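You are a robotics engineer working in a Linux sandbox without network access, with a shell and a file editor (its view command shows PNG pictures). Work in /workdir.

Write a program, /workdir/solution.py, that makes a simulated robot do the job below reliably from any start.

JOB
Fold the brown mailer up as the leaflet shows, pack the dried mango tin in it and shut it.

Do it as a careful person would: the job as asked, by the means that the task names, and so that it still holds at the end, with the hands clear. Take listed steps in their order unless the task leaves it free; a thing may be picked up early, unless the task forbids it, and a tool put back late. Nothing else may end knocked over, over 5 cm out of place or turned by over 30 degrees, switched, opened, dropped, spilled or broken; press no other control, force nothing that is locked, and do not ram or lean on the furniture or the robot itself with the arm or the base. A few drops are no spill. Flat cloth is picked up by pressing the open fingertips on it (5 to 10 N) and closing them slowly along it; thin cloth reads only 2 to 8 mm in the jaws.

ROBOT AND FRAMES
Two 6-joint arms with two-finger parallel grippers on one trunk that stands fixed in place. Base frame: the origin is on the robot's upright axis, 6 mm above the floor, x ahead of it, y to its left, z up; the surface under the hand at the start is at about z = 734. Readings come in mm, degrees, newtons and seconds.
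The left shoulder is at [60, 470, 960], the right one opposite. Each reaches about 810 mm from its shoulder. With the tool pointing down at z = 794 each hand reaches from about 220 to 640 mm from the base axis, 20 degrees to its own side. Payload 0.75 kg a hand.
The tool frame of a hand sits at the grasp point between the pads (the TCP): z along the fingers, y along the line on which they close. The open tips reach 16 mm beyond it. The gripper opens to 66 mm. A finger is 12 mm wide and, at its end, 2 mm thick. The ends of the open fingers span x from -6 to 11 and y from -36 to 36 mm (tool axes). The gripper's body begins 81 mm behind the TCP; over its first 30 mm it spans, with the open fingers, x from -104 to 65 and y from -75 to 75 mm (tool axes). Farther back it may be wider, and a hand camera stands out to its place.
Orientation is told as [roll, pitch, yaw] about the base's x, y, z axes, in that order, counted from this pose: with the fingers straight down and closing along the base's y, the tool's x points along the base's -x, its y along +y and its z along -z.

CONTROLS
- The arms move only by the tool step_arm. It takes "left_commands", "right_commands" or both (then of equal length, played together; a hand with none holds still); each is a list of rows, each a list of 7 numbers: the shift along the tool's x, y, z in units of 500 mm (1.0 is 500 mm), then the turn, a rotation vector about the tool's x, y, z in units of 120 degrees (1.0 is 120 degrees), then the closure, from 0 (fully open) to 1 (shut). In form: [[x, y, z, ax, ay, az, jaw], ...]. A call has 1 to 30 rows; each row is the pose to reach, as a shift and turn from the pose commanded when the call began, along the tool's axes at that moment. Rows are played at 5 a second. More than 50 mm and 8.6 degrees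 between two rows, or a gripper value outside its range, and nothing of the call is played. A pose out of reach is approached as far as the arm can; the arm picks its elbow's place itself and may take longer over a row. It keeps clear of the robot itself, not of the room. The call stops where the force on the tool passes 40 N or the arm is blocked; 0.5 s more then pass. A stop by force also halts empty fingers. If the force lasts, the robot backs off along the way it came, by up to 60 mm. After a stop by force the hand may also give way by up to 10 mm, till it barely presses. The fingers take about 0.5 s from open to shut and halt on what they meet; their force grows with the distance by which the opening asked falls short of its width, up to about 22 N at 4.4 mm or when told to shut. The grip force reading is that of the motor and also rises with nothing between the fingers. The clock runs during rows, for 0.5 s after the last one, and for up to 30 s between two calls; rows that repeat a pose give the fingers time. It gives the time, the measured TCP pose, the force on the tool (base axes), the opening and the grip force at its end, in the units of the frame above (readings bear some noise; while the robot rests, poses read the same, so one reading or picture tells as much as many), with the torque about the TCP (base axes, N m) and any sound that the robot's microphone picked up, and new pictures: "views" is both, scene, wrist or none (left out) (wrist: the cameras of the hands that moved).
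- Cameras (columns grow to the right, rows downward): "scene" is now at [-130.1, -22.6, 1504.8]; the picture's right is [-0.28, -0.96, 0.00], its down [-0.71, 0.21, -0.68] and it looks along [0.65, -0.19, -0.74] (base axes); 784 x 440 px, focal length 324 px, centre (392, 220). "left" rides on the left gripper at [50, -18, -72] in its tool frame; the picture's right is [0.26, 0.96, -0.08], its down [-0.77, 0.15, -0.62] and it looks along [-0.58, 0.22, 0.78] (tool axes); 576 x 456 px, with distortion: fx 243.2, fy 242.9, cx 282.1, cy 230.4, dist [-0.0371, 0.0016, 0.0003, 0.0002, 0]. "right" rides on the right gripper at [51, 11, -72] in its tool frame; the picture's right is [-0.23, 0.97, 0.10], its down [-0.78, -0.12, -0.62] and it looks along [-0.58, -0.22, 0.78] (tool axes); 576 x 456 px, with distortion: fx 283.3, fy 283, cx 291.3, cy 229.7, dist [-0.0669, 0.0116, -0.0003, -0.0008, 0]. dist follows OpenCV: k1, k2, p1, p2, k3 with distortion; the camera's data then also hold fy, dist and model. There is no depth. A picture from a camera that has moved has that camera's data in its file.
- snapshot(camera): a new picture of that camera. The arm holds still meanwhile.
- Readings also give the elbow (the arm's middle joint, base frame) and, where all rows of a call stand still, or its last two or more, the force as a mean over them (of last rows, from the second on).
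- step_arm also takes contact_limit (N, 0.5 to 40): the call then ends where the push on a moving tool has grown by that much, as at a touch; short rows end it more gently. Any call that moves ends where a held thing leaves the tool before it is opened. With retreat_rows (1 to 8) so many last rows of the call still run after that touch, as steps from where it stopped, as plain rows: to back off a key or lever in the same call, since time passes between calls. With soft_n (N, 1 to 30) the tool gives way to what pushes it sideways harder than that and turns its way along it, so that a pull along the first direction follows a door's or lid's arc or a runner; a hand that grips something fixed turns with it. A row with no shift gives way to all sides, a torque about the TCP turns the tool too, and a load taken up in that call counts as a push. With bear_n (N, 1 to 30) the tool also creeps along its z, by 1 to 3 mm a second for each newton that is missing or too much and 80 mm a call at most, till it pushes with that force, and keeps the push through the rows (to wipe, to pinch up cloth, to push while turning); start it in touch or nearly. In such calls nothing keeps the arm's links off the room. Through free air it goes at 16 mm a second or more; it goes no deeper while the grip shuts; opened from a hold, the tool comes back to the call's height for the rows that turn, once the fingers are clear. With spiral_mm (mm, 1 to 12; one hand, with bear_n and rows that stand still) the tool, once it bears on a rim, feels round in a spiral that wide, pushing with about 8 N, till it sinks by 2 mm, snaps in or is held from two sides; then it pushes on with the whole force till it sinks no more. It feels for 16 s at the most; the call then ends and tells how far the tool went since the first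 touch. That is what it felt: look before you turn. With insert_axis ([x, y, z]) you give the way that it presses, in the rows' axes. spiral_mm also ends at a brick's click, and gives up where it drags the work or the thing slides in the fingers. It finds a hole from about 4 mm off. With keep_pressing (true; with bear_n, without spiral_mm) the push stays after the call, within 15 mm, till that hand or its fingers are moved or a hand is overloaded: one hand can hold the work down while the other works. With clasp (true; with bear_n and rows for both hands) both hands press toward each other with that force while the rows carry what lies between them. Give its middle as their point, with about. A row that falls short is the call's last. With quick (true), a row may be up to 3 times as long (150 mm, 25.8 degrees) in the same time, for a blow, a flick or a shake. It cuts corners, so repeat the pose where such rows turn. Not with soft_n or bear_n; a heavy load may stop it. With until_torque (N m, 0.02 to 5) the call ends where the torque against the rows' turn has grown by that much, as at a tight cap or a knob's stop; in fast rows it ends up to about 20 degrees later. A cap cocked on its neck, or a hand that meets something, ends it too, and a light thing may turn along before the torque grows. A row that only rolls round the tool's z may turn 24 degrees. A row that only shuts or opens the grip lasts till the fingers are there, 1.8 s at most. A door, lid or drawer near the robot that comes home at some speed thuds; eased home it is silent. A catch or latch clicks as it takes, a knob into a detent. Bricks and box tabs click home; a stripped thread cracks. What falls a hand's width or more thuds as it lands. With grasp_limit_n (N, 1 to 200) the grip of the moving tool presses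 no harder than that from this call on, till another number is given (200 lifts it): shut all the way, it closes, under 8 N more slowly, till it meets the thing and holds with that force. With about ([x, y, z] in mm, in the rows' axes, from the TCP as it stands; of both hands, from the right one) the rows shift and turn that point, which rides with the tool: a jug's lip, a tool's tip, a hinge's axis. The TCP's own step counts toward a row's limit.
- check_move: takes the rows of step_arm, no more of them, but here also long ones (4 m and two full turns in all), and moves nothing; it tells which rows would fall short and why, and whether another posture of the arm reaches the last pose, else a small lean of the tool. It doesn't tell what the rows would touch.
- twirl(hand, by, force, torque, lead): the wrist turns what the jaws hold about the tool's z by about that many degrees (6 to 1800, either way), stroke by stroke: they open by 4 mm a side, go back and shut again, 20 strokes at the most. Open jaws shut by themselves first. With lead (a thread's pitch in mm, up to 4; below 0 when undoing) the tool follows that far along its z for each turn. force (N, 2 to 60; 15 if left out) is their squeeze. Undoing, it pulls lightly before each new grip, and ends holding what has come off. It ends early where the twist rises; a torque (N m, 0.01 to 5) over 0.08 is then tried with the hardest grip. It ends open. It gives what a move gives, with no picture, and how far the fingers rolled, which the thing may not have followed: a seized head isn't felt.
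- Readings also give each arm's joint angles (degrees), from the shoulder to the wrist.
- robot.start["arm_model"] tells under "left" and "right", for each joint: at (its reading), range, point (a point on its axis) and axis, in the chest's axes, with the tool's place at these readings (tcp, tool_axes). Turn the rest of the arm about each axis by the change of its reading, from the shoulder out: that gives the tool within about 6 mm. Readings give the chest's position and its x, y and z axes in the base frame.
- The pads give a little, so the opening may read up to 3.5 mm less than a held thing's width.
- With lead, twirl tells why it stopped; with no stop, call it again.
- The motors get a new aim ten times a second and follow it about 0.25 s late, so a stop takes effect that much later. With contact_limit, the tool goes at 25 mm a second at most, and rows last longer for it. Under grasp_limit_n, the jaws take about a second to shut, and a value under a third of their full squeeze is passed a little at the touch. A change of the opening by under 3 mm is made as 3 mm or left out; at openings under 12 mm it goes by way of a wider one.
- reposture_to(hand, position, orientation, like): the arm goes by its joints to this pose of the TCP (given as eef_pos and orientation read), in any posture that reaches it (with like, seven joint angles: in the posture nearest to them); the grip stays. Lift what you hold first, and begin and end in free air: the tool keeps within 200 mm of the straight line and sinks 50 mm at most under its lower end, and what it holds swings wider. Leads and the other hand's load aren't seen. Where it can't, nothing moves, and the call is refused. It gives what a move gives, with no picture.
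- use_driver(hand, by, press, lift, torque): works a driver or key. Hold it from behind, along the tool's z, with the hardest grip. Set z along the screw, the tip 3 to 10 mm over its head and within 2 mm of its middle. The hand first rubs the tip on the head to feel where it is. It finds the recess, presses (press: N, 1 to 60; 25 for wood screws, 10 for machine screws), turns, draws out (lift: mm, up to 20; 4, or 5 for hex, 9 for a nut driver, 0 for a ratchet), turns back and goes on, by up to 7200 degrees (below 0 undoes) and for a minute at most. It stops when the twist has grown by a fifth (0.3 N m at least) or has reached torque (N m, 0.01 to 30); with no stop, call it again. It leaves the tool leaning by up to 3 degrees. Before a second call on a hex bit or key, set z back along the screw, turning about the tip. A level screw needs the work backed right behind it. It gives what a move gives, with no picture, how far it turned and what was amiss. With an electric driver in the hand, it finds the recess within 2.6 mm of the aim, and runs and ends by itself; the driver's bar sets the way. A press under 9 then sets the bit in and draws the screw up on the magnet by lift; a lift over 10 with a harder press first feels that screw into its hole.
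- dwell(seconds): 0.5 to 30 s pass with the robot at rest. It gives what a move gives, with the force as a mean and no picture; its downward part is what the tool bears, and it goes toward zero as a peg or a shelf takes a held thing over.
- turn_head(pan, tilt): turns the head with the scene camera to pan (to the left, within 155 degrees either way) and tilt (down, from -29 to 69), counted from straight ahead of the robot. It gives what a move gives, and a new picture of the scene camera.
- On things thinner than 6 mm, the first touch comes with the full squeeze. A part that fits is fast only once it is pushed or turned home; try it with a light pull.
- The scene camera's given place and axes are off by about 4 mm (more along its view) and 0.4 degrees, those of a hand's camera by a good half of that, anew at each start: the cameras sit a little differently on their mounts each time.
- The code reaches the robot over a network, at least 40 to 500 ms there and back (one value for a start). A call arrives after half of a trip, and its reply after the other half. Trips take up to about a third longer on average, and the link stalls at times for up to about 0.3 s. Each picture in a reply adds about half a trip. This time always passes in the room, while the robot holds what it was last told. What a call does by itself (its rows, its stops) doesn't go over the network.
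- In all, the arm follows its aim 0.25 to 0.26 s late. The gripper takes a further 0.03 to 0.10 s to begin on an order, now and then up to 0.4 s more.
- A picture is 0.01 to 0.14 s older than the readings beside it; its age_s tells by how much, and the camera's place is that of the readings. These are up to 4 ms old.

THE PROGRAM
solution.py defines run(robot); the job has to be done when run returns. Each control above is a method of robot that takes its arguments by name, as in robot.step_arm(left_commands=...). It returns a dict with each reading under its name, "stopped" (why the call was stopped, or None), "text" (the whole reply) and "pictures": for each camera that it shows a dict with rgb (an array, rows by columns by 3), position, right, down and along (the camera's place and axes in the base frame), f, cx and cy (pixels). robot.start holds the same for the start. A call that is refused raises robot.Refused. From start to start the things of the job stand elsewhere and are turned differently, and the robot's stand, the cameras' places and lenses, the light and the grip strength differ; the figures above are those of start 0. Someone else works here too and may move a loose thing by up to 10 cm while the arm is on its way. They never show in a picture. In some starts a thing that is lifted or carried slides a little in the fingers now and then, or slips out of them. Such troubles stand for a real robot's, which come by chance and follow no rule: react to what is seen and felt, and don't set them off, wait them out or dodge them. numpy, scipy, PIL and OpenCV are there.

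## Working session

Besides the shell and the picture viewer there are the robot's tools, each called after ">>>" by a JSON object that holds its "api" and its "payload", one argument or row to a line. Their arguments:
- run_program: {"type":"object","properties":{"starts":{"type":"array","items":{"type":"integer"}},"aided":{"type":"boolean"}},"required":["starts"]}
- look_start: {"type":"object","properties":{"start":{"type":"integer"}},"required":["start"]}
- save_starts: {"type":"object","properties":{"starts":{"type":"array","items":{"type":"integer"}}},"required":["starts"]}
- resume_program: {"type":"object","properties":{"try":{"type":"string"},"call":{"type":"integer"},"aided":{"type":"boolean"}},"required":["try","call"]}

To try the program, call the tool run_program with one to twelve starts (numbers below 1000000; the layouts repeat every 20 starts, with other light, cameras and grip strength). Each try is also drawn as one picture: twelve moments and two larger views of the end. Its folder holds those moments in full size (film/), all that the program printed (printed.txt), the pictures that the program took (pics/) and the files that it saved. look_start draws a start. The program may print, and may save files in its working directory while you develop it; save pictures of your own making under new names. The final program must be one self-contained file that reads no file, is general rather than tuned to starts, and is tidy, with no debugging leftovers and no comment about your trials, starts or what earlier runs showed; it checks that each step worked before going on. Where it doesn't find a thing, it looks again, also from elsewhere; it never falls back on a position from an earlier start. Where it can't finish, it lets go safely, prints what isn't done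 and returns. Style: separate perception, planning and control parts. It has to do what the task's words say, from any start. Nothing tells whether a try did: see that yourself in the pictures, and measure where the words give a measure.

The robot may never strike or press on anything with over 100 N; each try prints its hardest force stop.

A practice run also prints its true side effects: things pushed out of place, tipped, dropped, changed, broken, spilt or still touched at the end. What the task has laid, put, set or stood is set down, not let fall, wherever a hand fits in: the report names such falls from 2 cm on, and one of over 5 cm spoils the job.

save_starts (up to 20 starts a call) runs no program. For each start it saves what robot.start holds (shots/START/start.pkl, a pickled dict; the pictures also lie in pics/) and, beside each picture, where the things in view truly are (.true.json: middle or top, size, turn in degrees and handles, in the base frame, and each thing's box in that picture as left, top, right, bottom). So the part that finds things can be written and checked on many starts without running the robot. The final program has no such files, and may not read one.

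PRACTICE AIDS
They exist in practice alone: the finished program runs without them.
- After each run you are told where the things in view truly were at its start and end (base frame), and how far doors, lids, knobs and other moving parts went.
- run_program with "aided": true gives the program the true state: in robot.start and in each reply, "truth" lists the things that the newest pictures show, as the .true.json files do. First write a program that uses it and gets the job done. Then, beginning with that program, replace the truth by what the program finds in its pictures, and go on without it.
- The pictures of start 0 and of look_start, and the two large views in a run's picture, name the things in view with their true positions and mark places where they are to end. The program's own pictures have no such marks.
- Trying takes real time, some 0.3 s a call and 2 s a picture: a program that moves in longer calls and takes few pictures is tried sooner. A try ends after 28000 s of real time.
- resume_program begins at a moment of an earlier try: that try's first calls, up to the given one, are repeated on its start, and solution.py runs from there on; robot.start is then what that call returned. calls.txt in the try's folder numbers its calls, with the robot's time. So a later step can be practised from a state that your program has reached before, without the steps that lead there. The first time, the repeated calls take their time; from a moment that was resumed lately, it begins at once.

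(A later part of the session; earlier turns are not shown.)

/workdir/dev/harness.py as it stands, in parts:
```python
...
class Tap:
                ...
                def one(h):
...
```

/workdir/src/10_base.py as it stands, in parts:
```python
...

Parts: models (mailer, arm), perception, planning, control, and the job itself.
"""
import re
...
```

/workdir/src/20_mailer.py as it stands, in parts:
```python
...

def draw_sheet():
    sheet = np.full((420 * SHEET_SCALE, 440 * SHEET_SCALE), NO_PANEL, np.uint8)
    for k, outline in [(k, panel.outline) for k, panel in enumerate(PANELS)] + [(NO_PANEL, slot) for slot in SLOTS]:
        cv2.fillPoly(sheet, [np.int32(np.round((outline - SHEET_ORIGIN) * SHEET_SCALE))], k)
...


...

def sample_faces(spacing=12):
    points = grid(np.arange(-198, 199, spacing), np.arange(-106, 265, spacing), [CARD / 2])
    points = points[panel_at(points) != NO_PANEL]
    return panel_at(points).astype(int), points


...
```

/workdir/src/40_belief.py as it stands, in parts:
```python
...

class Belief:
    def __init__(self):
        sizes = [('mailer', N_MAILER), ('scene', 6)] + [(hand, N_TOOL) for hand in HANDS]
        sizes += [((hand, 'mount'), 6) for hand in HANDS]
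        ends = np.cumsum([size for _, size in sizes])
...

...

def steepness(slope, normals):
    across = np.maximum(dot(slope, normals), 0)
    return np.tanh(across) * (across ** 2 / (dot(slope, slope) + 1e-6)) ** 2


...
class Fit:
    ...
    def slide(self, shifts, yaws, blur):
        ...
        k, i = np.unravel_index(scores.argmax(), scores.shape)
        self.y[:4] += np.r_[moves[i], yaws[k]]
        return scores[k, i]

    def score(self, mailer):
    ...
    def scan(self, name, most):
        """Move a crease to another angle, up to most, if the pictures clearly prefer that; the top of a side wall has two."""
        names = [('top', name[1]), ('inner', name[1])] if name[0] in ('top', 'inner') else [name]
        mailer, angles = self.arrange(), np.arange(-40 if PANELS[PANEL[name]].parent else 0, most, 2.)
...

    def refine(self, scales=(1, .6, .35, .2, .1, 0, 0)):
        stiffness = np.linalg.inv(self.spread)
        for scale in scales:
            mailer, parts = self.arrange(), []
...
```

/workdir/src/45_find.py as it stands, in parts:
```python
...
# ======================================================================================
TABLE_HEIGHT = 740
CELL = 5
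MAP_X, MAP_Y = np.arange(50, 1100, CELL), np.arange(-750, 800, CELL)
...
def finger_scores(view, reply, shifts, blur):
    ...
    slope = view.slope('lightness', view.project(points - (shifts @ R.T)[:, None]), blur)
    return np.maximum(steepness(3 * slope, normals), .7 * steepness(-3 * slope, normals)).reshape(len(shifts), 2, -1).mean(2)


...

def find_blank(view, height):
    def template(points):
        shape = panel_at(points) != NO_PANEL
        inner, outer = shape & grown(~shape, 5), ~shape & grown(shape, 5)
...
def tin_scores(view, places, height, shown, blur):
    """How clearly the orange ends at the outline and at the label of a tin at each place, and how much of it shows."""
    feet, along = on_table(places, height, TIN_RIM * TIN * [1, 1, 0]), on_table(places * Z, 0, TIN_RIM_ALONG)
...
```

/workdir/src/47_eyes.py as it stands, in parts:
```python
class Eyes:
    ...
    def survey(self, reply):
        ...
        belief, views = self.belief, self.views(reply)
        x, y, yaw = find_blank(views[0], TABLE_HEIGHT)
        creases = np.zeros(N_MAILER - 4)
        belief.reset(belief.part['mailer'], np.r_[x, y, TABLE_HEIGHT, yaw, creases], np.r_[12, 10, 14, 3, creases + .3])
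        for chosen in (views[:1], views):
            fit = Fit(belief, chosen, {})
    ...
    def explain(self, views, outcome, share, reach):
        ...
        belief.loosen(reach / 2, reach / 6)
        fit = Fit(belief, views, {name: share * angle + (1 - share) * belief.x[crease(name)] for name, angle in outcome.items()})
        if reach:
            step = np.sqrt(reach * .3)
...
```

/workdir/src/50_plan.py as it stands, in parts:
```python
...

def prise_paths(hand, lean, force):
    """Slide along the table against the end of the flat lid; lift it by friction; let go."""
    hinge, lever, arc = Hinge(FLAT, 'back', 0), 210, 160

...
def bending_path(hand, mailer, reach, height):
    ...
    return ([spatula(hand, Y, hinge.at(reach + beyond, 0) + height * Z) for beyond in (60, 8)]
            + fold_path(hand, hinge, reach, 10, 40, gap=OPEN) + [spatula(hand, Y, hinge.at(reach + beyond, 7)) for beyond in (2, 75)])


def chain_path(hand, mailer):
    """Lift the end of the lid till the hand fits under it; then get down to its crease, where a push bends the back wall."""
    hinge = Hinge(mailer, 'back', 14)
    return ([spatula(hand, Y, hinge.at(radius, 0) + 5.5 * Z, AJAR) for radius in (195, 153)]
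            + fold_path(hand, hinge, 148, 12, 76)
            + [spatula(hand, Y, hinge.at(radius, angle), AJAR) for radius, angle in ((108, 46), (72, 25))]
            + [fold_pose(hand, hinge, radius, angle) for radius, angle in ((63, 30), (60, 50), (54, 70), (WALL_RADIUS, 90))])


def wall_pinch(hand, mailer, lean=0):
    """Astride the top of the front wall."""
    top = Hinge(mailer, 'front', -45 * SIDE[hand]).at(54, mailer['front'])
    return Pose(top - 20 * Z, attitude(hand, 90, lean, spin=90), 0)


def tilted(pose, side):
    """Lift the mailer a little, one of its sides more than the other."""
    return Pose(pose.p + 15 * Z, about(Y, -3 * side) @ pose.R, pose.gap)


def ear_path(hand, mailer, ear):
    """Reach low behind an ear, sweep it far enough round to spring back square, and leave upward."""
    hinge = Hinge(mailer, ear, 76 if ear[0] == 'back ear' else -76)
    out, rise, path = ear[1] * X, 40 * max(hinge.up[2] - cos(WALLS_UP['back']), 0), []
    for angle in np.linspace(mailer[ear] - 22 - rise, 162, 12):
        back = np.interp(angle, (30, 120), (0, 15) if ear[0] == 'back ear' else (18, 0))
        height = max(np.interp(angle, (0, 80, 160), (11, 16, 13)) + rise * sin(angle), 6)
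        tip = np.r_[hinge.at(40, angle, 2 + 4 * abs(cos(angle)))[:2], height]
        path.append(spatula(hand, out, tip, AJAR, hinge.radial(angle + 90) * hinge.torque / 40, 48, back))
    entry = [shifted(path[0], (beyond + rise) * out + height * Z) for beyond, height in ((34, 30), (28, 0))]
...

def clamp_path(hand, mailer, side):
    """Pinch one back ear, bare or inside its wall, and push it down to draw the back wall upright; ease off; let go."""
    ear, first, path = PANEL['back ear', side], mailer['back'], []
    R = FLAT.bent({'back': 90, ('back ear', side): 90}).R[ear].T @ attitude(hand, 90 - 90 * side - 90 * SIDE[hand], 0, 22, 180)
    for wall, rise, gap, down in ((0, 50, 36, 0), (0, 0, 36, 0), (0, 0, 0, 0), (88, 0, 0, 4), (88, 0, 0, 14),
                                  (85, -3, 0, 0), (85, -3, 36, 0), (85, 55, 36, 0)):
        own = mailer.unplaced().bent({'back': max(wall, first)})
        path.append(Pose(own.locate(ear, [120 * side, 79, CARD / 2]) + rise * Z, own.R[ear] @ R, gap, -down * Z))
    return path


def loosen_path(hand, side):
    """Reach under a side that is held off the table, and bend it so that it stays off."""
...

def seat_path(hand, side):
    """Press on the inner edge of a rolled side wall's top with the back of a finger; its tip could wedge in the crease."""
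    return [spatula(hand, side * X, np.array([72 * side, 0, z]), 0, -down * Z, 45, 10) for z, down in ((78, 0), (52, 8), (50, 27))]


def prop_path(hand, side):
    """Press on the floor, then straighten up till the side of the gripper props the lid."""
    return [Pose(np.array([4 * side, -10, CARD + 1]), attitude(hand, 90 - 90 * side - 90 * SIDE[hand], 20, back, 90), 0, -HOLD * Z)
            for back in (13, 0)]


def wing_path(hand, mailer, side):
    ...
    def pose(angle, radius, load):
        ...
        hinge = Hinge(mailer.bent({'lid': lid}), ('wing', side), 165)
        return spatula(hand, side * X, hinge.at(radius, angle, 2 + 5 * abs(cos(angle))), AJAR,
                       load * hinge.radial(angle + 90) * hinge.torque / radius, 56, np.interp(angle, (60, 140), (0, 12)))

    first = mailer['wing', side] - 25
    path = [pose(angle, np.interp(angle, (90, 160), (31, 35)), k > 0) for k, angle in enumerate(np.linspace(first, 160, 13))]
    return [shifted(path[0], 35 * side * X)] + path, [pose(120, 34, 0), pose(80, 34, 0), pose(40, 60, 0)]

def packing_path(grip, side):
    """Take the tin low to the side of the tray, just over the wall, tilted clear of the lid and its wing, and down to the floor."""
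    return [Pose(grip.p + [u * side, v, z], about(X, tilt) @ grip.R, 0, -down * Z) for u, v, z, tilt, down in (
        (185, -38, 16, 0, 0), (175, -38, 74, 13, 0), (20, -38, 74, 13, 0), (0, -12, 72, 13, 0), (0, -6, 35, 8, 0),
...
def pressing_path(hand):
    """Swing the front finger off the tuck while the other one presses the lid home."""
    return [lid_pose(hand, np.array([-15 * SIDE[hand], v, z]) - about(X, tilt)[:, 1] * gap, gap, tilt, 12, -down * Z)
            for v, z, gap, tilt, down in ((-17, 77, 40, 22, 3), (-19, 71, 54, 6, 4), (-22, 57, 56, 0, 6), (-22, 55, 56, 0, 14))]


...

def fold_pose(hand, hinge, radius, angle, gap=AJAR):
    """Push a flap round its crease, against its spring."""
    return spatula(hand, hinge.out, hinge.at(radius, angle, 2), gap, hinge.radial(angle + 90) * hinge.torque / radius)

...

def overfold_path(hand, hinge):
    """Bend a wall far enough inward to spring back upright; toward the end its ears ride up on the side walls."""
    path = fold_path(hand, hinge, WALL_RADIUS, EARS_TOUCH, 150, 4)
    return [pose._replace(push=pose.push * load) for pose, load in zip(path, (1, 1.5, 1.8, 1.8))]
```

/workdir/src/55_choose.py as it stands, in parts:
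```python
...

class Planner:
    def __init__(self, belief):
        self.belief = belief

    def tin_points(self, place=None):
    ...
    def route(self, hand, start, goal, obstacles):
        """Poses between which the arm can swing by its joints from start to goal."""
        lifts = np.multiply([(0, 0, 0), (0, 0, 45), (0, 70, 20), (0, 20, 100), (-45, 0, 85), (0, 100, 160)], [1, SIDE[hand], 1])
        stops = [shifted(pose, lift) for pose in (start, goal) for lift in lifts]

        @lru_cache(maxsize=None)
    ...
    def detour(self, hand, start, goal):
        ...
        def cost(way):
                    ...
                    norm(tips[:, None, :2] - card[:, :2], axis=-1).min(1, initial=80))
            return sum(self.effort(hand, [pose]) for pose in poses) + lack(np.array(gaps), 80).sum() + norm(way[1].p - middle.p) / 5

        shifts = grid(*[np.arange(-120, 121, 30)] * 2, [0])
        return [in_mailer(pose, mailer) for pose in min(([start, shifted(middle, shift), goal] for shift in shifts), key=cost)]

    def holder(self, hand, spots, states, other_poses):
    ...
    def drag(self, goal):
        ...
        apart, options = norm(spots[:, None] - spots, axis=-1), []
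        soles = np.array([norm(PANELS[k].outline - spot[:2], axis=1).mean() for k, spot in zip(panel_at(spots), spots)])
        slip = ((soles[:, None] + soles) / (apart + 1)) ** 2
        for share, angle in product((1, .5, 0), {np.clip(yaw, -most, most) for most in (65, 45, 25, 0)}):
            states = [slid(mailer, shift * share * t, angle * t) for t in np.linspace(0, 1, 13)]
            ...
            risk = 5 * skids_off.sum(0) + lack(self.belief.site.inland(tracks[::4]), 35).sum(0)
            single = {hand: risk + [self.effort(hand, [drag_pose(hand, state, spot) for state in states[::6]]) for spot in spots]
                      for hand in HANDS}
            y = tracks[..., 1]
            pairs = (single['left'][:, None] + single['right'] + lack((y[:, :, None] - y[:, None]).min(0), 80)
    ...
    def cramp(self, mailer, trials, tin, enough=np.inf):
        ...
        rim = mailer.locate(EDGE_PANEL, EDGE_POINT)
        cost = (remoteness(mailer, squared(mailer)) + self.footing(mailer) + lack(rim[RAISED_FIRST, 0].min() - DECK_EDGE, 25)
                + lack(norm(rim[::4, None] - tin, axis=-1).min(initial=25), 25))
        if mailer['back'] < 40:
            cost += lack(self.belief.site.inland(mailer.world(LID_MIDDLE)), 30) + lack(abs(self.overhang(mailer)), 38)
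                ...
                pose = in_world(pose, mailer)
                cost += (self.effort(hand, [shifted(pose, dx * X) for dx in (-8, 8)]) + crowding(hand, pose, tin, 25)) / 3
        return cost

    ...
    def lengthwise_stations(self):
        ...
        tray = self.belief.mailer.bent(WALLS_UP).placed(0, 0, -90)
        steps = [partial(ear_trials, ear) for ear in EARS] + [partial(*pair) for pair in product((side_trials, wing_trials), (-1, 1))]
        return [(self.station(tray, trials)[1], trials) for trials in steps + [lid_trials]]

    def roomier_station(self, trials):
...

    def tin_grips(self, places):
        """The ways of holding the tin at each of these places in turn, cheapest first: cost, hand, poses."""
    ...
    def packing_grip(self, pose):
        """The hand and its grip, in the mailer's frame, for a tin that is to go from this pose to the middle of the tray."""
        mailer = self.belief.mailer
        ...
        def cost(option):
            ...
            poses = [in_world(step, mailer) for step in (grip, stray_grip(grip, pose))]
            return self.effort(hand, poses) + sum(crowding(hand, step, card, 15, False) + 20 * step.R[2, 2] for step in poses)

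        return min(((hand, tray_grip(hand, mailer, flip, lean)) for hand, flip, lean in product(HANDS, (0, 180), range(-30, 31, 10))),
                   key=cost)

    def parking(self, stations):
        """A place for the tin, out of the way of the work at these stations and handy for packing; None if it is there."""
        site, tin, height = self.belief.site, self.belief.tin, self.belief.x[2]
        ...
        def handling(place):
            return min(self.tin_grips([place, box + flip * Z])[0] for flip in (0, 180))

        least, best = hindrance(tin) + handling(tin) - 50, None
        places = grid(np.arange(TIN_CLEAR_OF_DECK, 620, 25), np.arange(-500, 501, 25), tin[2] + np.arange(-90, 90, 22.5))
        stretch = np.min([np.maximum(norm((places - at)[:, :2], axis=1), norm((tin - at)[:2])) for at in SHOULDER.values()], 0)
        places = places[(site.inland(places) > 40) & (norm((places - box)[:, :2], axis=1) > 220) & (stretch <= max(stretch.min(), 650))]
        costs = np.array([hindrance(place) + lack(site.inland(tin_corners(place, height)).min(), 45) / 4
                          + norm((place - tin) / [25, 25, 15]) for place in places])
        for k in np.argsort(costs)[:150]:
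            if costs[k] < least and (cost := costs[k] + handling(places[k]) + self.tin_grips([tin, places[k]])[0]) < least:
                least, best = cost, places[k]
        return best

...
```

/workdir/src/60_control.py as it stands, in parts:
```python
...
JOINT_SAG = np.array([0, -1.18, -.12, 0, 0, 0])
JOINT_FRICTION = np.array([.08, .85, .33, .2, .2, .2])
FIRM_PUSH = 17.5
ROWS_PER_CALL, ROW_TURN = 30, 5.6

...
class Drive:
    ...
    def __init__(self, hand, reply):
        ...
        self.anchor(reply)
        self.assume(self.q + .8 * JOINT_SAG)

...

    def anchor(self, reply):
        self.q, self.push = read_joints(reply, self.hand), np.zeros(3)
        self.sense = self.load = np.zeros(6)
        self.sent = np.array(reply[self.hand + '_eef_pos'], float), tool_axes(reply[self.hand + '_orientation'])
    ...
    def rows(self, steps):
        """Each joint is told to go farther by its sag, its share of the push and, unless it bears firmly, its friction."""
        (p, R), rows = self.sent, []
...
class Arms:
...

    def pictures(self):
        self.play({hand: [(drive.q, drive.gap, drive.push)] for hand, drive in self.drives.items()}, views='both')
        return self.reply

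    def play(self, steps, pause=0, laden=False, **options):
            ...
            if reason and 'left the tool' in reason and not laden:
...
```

```bash
cd /workdir && cp -r src backup/src_before_tidy && awk 'length>120 {print FILENAME":"FNR": "length}' src/*.py | wc -l; python3 -m pyflakes --version; python3 -m pycodestyle --version; python3 -m black --version; python3 --version; cat dev/harness.py | head -120
```

```text
54
Python 3.13.15
# ---------------- development harness (not part of the final program)
import pickle,os,sys,traceback,time
from copy import deepcopy
class Tap:
    verbose=False
    def __init__(s,robot,n=0): s._r=robot; s.start=robot.start; s.Refused=robot.Refused; s.n=n; s.log={}; s.keep(robot.start); s.job=None
    def keep(s,r): s.last=r; s.log[s.n]={**{k:v for k,v in r.items() if k not in('pictures','arm_model')},'v2':1,'v3':1,'pics':list(r.get('pictures') or [])}
    def snap(s):
        j=s.job
        if j:
            b=dict(j.belief.__dict__); b['P']=b['P'].copy(); b['x']=b['x'].copy(); b['last_tip']=dict(b['last_tip']); b['site']=b['site'] and b['site'].__dict__; b['tin_aloft']=None
            s.log[s.n]['state']=(b,{h:deepcopy(d.__dict__) for h,d in j.arms.drives.items()},{k:(('M',v.state) if isinstance(v,Mailer) else ('V',deepcopy(v))) for k,v in j.__dict__.items() if k not in('robot','belief','arms','eyes','plan') and not callable(v)})
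    def __getattr__(s,name):
        def f(**k):
            s.snap(); quiet=k.get('views')
            if Tap.verbose>=2 and name=='step_arm' and not quiet: k['views']='scene' if Tap.verbose==2 else 'both'
            r=getattr(s._r,name)(**k); s.n+=1; s.keep(r); s.log[s.n]['call']=(name,k)
            for l in r['text'].split('\n'):
                if any(w in l for w in('sound','heard','leant','out of reach','stopped','click')): print('   !',s.n,l[:170])
            if Tap.verbose and name=='step_arm' and not quiet:
                j=s.job; m=j.mailer
                def one(h):
                    p,R=j.belief.true_pose(h,read_joints(r,h)); w=r[h+'_width']; I=lambda v:','.join(str(int(round(x))) for x in v)
                    e=(p-j.belief.true_pose(h,s.aims[h])[0])@m.axes if h in s.__dict__.get('aims',{}) else 0*p
                    return f"{h[0]}({I(m.local(p+SIDE[h]*R[:,1]*w/2))})e({I(e)})w{w:.0f} F({I(np.array(r[h+'_wrist_force'])@m.axes)})"
                note(*[one(h) for h in HANDS if h+'_commands' in k ])
            return r
        return f
TAP=None
_rows=Drive.rows
def _rw(self,steps):
    if TAP and len(steps): TAP.__dict__.setdefault('aims',{})[self.hand]=steps[-1][0]
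    return _rows(self,steps)
Drive.rows=_rw
def note(*a):
    print(f"#{TAP.n} {TAP.last['time']:.0f}s",*a,'|',true_text(TAP.last))
def belief_text(m): return f"[{m.origin[0]:.0f} {m.origin[1]:.0f} {m.origin[2]+1.5:.0f} y{wrap(m.yaw):.0f}] "+' '.join(f'{short(n)}{m[n]:.0f}' if m[n]>0 else f'{short(n)}({m[n]:.0f})' for n in list(PANEL)[1:] if abs(m[n])>2)
_track=Eyes.track
def _tr(self,*a,**k):
    try: f=_track(self,*a,**k)
    except Setback as e: note('LOOK FAILED',e); raise
    note(f'look q{f.quality:.2f}',belief_text(self.belief.mailer)); return f
Eyes.track=_tr
_att=Job.attempt
def _at(self,step):
    print(f'STEP #{TAP.n} {TAP.last["time"]:.0f}s {step.name}'); _att(self,step)
    m=self.mailer; a=true_angles(TAP.last)
    print('  =>',true_text(TAP.last) if a else belief_text(m),'WRONG '*any(abs(m[n]-a[n])>9 for n in a)+' '.join(f'{short(n)}{m[n]:.0f}' for n in a if abs(m[n]-a[n])>9))
Job.attempt=_at
def restore(j,log,n):
    b,_,o=log[n]['state']; d=log[n-(0 if 'v2' in log[n] else 1)]['state'][1]; j.belief.__dict__.update(deepcopy(b))
    if b['site']: j.belief.site=Site.__new__(Site); j.belief.site.__dict__.update(b['site'])
    for h in HANDS:
        j.arms.drives[h].__dict__.update(d[h])
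        if 'v3' not in log[n]: dr=j.arms.drives[h]; dr.assume(dr.q+JOINT_SAG+JOINT_FRICTION*dr.sense+dr.load)
        if log[n]['stopped'] and 'v2' not in log[n]: j.arms.drives[h].anchor(log[n])
    for k,(t,v) in o.items(): setattr(j,k,Mailer(v) if t=='M' else v)
def run(robot):
    global TAP
    np.set_printoptions(suppress=True,precision=1,linewidth=200)
    TAP=Tap(robot,RESUME[1] if RESUME else 0)
    try:
        j=TAP.job=Job(TAP)
        if RESUME: restore(j,pickle.load(open(f'/workdir/runs/{RESUME[0]}/log.pkl','rb')),RESUME[1])
        main(j)
    except Exception: print(''.join(l+'\n' for l in traceback.format_exc().split('\n')[4:] if '^^' not in l))
    TAP.snap(); pickle.dump(TAP.log,open('log.pkl','wb')); print(' '*2500)
python3.13: No module named pyflakes
python3.13: No module named pycodestyle
python3.13: No module named black
```

```bash
cd /workdir && python3 - <<'E'
exec(open('/workdir/dev/sub.py').read())
sub(10,'''Parts: models (mailer, arm), perception, planning, control, and the job itself.
''','''Parts: models (mailer, arms), perception, planning, control, and the job itself.
The job is a loop: see which step is the first one still undone, try it, and look at what came of it.
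''')
sub(20,"def draw_sheet():\n",'def draw_sheet():\n    """A picture of the flat blank in which each cell holds the number of its panel."""\n')
sub(20,"def sample_faces(spacing=12):\n",'def sample_faces(spacing=12):\n    """Points all over the blank: their panel and their place."""\n')
# ---- belief
sub(40,"class Belief:\n",'class Belief:\n    """A mean x and covariance P over the mailer and the robot\'s errors; beside them, the site and the tin."""\n\n')
sub(40,'''        """Move a crease to another angle, up to most, if the pictures clearly prefer that; the top of a side wall has two."""
''','''        """Move a crease to another angle, up to most, if the pictures clearly prefer that.
        The two creases at the top of a side wall go together."""
''')
sub(40,'''        self.y[:4] += np.r_[moves[i], yaws[k]]
        return scores[k, i]
''','''        self.y[:4] += np.r_[moves[i], yaws[k]]
''')
sub(40,"    def refine(self, scales=(1, .6, .35, .2, .1, 0, 0)):\n",'    def refine(self, scales=(1, .6, .35, .2, .1, 0, 0)):\n        """Robust least squares on the edges, searching ever nearer to where they are expected."""\n')
sub(40,"def steepness(slope, normals):\n",'def steepness(slope, normals):\n    """0 to 1: how strongly and how squarely a gradient runs along the normals."""\n')
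# ---- find
sub(45,"TABLE_HEIGHT = 740\n","NOMINAL_TABLE_HEIGHT = 740  # only where the fit begins; pictures and touch give the real height\n")
sub(45,'''    return np.maximum(steepness(3 * slope, normals), .7 * steepness(-3 * slope, normals)).reshape(len(shifts), 2, -1).mean(2)
''','''    scores = np.maximum(steepness(3 * slope, normals), .7 * steepness(-3 * slope, normals))
    return scores.reshape(len(shifts), 2, -1).mean(2)
''')
sub(45,"def find_blank(view, height):\n",'def find_blank(view, height):\n    """x, y and yaw of the flat mailer."""\n')
sub(45,'''    """How clearly the orange ends at the outline and at the label of a tin at each place, and how much of it shows."""''',
 '''    """How clearly the orange ends at the outline and the label of a tin at each place, and how much of it shows."""''')
# ---- eyes
sub(47,'''        x, y, yaw = find_blank(views[0], TABLE_HEIGHT)
''','''        x, y, yaw = find_blank(views[0], NOMINAL_TABLE_HEIGHT)
''')
sub(47,'''        belief.reset(belief.part['mailer'], np.r_[x, y, TABLE_HEIGHT, yaw, creases], np.r_[12, 10, 14, 3, creases + .3])
''','''        belief.reset(belief.part['mailer'], np.r_[x, y, NOMINAL_TABLE_HEIGHT, yaw, creases],
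                     np.r_[12, 10, 14, 3, creases + .3])
''')
sub(47,'''        fit = Fit(belief, views, {name: share * angle + (1 - share) * belief.x[crease(name)] for name, angle in outcome.items()})
''','''        angles = {name: share * angle + (1 - share) * belief.x[crease(name)] for name, angle in outcome.items()}
        fit = Fit(belief, views, angles)
''')
# ---- plan
sub(50,'''            + fold_path(hand, hinge, reach, 10, 40, gap=OPEN) + [spatula(hand, Y, hinge.at(reach + beyond, 7)) for beyond in (2, 75)])
''','''            + fold_path(hand, hinge, reach, 10, 40, gap=OPEN)
            + [spatula(hand, Y, hinge.at(reach + beyond, 7)) for beyond in (2, 75)])
''')
redef(50,'def chain_path','''
def chain_path(hand, mailer):
    """Lift the end of the lid till the hand fits under it;
    then get down to its crease, where a push bends the back wall."""
    hinge, bends = Hinge(mailer, 'back', 14), ((63, 30), (60, 50), (54, 70), (WALL_RADIUS, 90))
    return ([spatula(hand, Y, hinge.at(radius, 0) + 5.5 * Z, AJAR) for radius in (195, 153)]
            + fold_path(hand, hinge, 148, 12, 76)
            + [spatula(hand, Y, hinge.at(radius, angle), AJAR) for radius, angle in ((108, 46), (72, 25))]
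            + [fold_pose(hand, hinge, radius, angle) for radius, angle in bends])


def front_wall_path(hand, hinge):
    """Reach under the front wall and bend it inward till its ears touch the sides."""
    return ([spatula(hand, -Y, hinge.at(radius, 0) + 3 * Z) for radius in (70, 38)]
            + fold_path(hand, hinge, 38, 12, 26, gap=OPEN)
            + fold_path(hand, hinge, 41, 45, 130, gap=40) + overfold_path(hand, hinge)[:1])


def overfold_path(hand, hinge):
    """Bend a wall far enough inward to spring back upright; toward the end its ears ride up on the side walls."""
    path = fold_path(hand, hinge, WALL_RADIUS, EARS_TOUCH, 150, 4)
    return [pose._replace(push=pose.push * load) for pose, load in zip(path, (1, 1.5, 1.8, 1.8))]


def release_path(hand, hinge):
    """Let a wall spring back, and come away from behind it."""
    return [spatula(hand, hinge.out, hinge.at(radius, angle, 3), AJAR)
            for radius, angle in ((37, 125), (37, 90), (60, 35), (110, 20))]
''')
f='/workdir/src/50_plan.py'; s=open(f).read()
i=s.index('\n\ndef fold_pose'); tail=s[i:]; s=s[:i]
block=tail[:tail.index('\n\ndef overfold_path')]
s=s.replace('\n\ndef prise_paths',block+'\n\ndef prise_paths'); open(f,'w').write(s)
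redef(50,'def clamp_path','''
def clamp_path(hand, mailer, side):
    """Pinch one back ear, bare or inside its wall, and push it down to draw the back wall upright; ease off; let go."""
    ear, first, path = PANEL['back ear', side], mailer['back'], []
    upright = FLAT.bent({'back': 90, ('back ear', side): 90})
    R = upright.R[ear].T @ attitude(hand, 90 - 90 * side - 90 * SIDE[hand], 0, 22, 180)
    for wall, rise, gap, down in ((0, 50, 36, 0), (0, 0, 36, 0), (0, 0, 0, 0), (88, 0, 0, 4), (88, 0, 0, 14),
                                  (85, -3, 0, 0), (85, -3, 36, 0), (85, 55, 36, 0)):
        own = mailer.unplaced().bent({'back': max(wall, first)})
        path.append(Pose(own.locate(ear, [120 * side, 79, CARD / 2]) + rise * Z, own.R[ear] @ R, gap, -down * Z))
    return path
''')
redef(50,'def seat_path','''
def seat_path(hand, side):
    """Press on the inner edge of a rolled side's top with the back of a finger; its tip could wedge in the crease."""
    return [spatula(hand, side * X, np.array([72 * side, 0, z]), 0, -down * Z, 45, 10)
            for z, down in ((78, 0), (52, 8), (50, 27))]
''')
redef(50,'def prop_path','''
def prop_path(hand, side):
    """Press on the floor, then straighten up till the side of the gripper props the lid."""
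    spot, heading = np.array([4 * side, -10, CARD + 1]), 90 - 90 * side - 90 * SIDE[hand]
    return [Pose(spot, attitude(hand, heading, 20, back, 90), 0, -HOLD * Z) for back in (13, 0)]
''')
sub(50,'''        return spatula(hand, side * X, hinge.at(radius, angle, 2 + 5 * abs(cos(angle))), AJAR,
                       load * hinge.radial(angle + 90) * hinge.torque / radius, 56, np.interp(angle, (60, 140), (0, 12)))

    first = mailer['wing', side] - 25
    path = [pose(angle, np.interp(angle, (90, 160), (31, 35)), k > 0) for k, angle in enumerate(np.linspace(first, 160, 13))]
''','''        push = load * hinge.radial(angle + 90) * hinge.torque / radius
        return spatula(hand, side * X, hinge.at(radius, angle, 2 + 5 * abs(cos(angle))), AJAR, push, 56,
                       np.interp(angle, (60, 140), (0, 12)))

    angles = np.linspace(mailer['wing', side] - 25, 160, 13)
    path = [pose(angle, np.interp(angle, (90, 160), (31, 35)), k > 0) for k, angle in enumerate(angles)]
''')
sub(50,'''    """Take the tin low to the side of the tray, just over the wall, tilted clear of the lid and its wing, and down to the floor."""''',
'''    """Take the tin low to the side of the tray, just over the wall, tilted clear of the lid and its wing,
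    and down to the floor."""''')
sub(50,'''    return [lid_pose(hand, np.array([-15 * SIDE[hand], v, z]) - about(X, tilt)[:, 1] * gap, gap, tilt, 12, -down * Z)
            for v, z, gap, tilt, down in ((-17, 77, 40, 22, 3), (-19, 71, 54, 6, 4), (-22, 57, 56, 0, 6), (-22, 55, 56, 0, 14))]
''','''    rows = (-17, 77, 40, 22, 3), (-19, 71, 54, 6, 4), (-22, 57, 56, 0, 6), (-22, 55, 56, 0, 14)
    return [lid_pose(hand, np.array([-15 * SIDE[hand], v, z]) - about(X, tilt)[:, 1] * gap, gap, tilt, 12, -down * Z)
            for v, z, gap, tilt, down in rows]
''')
# ---- choose
sub(55,"class Planner:\n",'class Planner:\n    """Picks the hand, the pose, the route and the place for each piece of work."""\n\n')
sub(55,'''        lifts = np.multiply([(0, 0, 0), (0, 0, 45), (0, 70, 20), (0, 20, 100), (-45, 0, 85), (0, 100, 160)], [1, SIDE[hand], 1])
''','''        lifts = np.multiply([(0, 0, 0), (0, 0, 45), (0, 70, 20), (0, 20, 100), (-45, 0, 85), (0, 100, 160)],
                            [1, SIDE[hand], 1])
''')
sub(55,'''            return sum(self.effort(hand, [pose]) for pose in poses) + lack(np.array(gaps), 80).sum() + norm(way[1].p - middle.p) / 5

        shifts = grid(*[np.arange(-120, 121, 30)] * 2, [0])
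        return [in_mailer(pose, mailer) for pose in min(([start, shifted(middle, shift), goal] for shift in shifts), key=cost)]
''','''            return (sum(self.effort(hand, [pose]) for pose in poses) + lack(np.array(gaps), 80).sum()
                    + norm(way[1].p - middle.p) / 5)

        ways = ([start, shifted(middle, shift), goal] for shift in grid(*[np.arange(-120, 121, 30)] * 2, [0]))
        return [in_mailer(pose, mailer) for pose in min(ways, key=cost)]
''')
sub(55,'''        soles = np.array([norm(PANELS[k].outline - spot[:2], axis=1).mean() for k, spot in zip(panel_at(spots), spots)])
''','''        soles = np.array([norm(PANELS[k].outline - spot[:2], axis=1).mean()
                          for k, spot in zip(panel_at(spots), spots)])
''')
sub(55,'''            single = {hand: risk + [self.effort(hand, [drag_pose(hand, state, spot) for state in states[::6]]) for spot in spots]
                      for hand in HANDS}
''','''            single = {hand: risk + [self.effort(hand, [drag_pose(hand, state, spot) for state in states[::6]])
                                    for spot in spots] for hand in HANDS}
''')
sub(55,'''        cost = (remoteness(mailer, squared(mailer)) + self.footing(mailer) + lack(rim[RAISED_FIRST, 0].min() - DECK_EDGE, 25)
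''','''        cost = (remoteness(mailer, squared(mailer)) + self.footing(mailer)
                + lack(rim[RAISED_FIRST, 0].min() - DECK_EDGE, 25)
''')
sub(55,'''                cost += (self.effort(hand, [shifted(pose, dx * X) for dx in (-8, 8)]) + crowding(hand, pose, tin, 25)) / 3
''','''                effort = self.effort(hand, [shifted(pose, dx * X) for dx in (-8, 8)])
                cost += (effort + crowding(hand, pose, tin, 25)) / 3
''')
sub(55,'''        steps = [partial(ear_trials, ear) for ear in EARS] + [partial(*pair) for pair in product((side_trials, wing_trials), (-1, 1))]
''','''        steps = [partial(ear_trials, ear) for ear in EARS]
        steps += [partial(trials, side) for trials, side in product((side_trials, wing_trials), (-1, 1))]
''')
redef(55,'    def tin_grips','''
    def tin_hold(self, places):
        """The cheapest way of holding the tin at each of these places in turn: its cost, hand, flip and lean."""
        options = []
        for hand, flip, lean in product(HANDS, (0, 180), (-20, 0, 10, 20, 30)):
            poses = [tin_grip(hand, place + flip * Z, self.belief.x[2], lean) for place in places]
            rolls = [solve_joints(hand, pose.p, pose.R)[0][5] for pose in poses]
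            cost = self.effort(hand, poses + [shifted(pose, 70 * Z) for pose in poses]) + abs(lean) / 5
            options.append((cost + np.abs(rolls).max() / 30 + lack(-np.ptp(rolls), -150), hand, flip, lean))
        return min(options)
''')
sub(55,'''        """The hand and its grip, in the mailer's frame, for a tin that is to go from this pose to the middle of the tray."""''',
'''        """The hand and its grip, in the mailer's frame, that take the tin from this pose to the tray's middle."""''')
sub(55,'''            return self.effort(hand, poses) + sum(crowding(hand, step, card, 15, False) + 20 * step.R[2, 2] for step in poses)

        return min(((hand, tray_grip(hand, mailer, flip, lean)) for hand, flip, lean in product(HANDS, (0, 180), range(-30, 31, 10))),
                   key=cost)
''','''            return (self.effort(hand, poses)
                    + sum(crowding(hand, step, card, 15, fingers=False) + 20 * step.R[2, 2] for step in poses))

        ways = product(HANDS, (0, 180), range(-30, 31, 10))
        return min(((hand, tray_grip(hand, mailer, flip, lean)) for hand, flip, lean in ways), key=cost)
''')
sub(55,'''        """A place for the tin, out of the way of the work at these stations and handy for packing; None if it is there."""''',
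'''        """A place for the tin, clear of the work at these stations and handy for packing; None if it is in one."""''')
sub(55,"min(self.tin_grips([place, box","min(self.tin_hold([place, box")
sub(55,'''        places = grid(np.arange(TIN_CLEAR_OF_DECK, 620, 25), np.arange(-500, 501, 25), tin[2] + np.arange(-90, 90, 22.5))
        stretch = np.min([np.maximum(norm((places - at)[:, :2], axis=1), norm((tin - at)[:2])) for at in SHOULDER.values()], 0)
        places = places[(site.inland(places) > 40) & (norm((places - box)[:, :2], axis=1) > 220) & (stretch <= max(stretch.min(), 650))]
''','''        places = grid(np.arange(TIN_CLEAR_OF_DECK, 620, 25), np.arange(-500, 501, 25),
                      tin[2] + np.arange(-90, 90, 22.5))
        stretch = np.min([np.maximum(norm((places - shoulder)[:, :2], axis=1), norm((tin - shoulder)[:2]))
                          for shoulder in SHOULDER.values()], 0)
        places = places[(site.inland(places) > 40) & (norm((places - box)[:, :2], axis=1) > 220)
                        & (stretch <= max(stretch.min(), 650))]
''')
sub(55,'''            if costs[k] < least and (cost := costs[k] + handling(places[k]) + self.tin_grips([tin, places[k]])[0]) < least:
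                least, best = cost, places[k]
''','''            if costs[k] >= least:
                break
            cost = costs[k] + handling(places[k]) + self.tin_hold([tin, places[k]])[0]
            if cost < least:
                least, best = cost, places[k]
''')
# ---- control
sub(60,'''JOINT_FRICTION = np.array([.08, .85, .33, .2, .2, .2])
''','''JOINT_FRICTION = np.array([.08, .85, .33, .2, .2, .2])
RESTING_SAG = .8 * JOINT_SAG  # friction bears the rest while an arm has not yet moved
''')
sub(60,"self.q + .8 * JOINT_SAG","self.q + RESTING_SAG")
sub(60,"    def anchor(self, reply):\n",'    def anchor(self, reply):\n        """Begin anew from where the arm is read to be."""\n')
sub(60,'''        """Each joint is told to go farther by its sag, its share of the push and, unless it bears firmly, its friction."""''',
'''        """Each joint is sent farther by its sag, its share of the push and, unless it bears firmly, its friction."""''')
sub(60,'''                self.play({hand: [(self.drives[hand].q * (1 - share) + q * share, gap, push * share) for share in (.25, .5, .75, 1)]
                           for hand, (q, gap, push) in wanted.items()})
''','''                self.play({hand: [(self.drives[hand].q * (1 - share) + q * share, gap, push * share)
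                                  for share in (.25, .5, .75, 1)] for hand, (q, gap, push) in wanted.items()})
''')
sub(60,"    def pictures(self):\n",'    def pictures(self):\n        """Hold still, and take a picture with each camera."""\n')
E
awk 'length>120 {print FILENAME":"FNR": "length}' src/[1-6]*.py
```

```text
src/50_plan.py:205: 122
src/55_choose.py:306: 123
src/55_choose.py:307: 121
src/55_choose.py:312: 128
```

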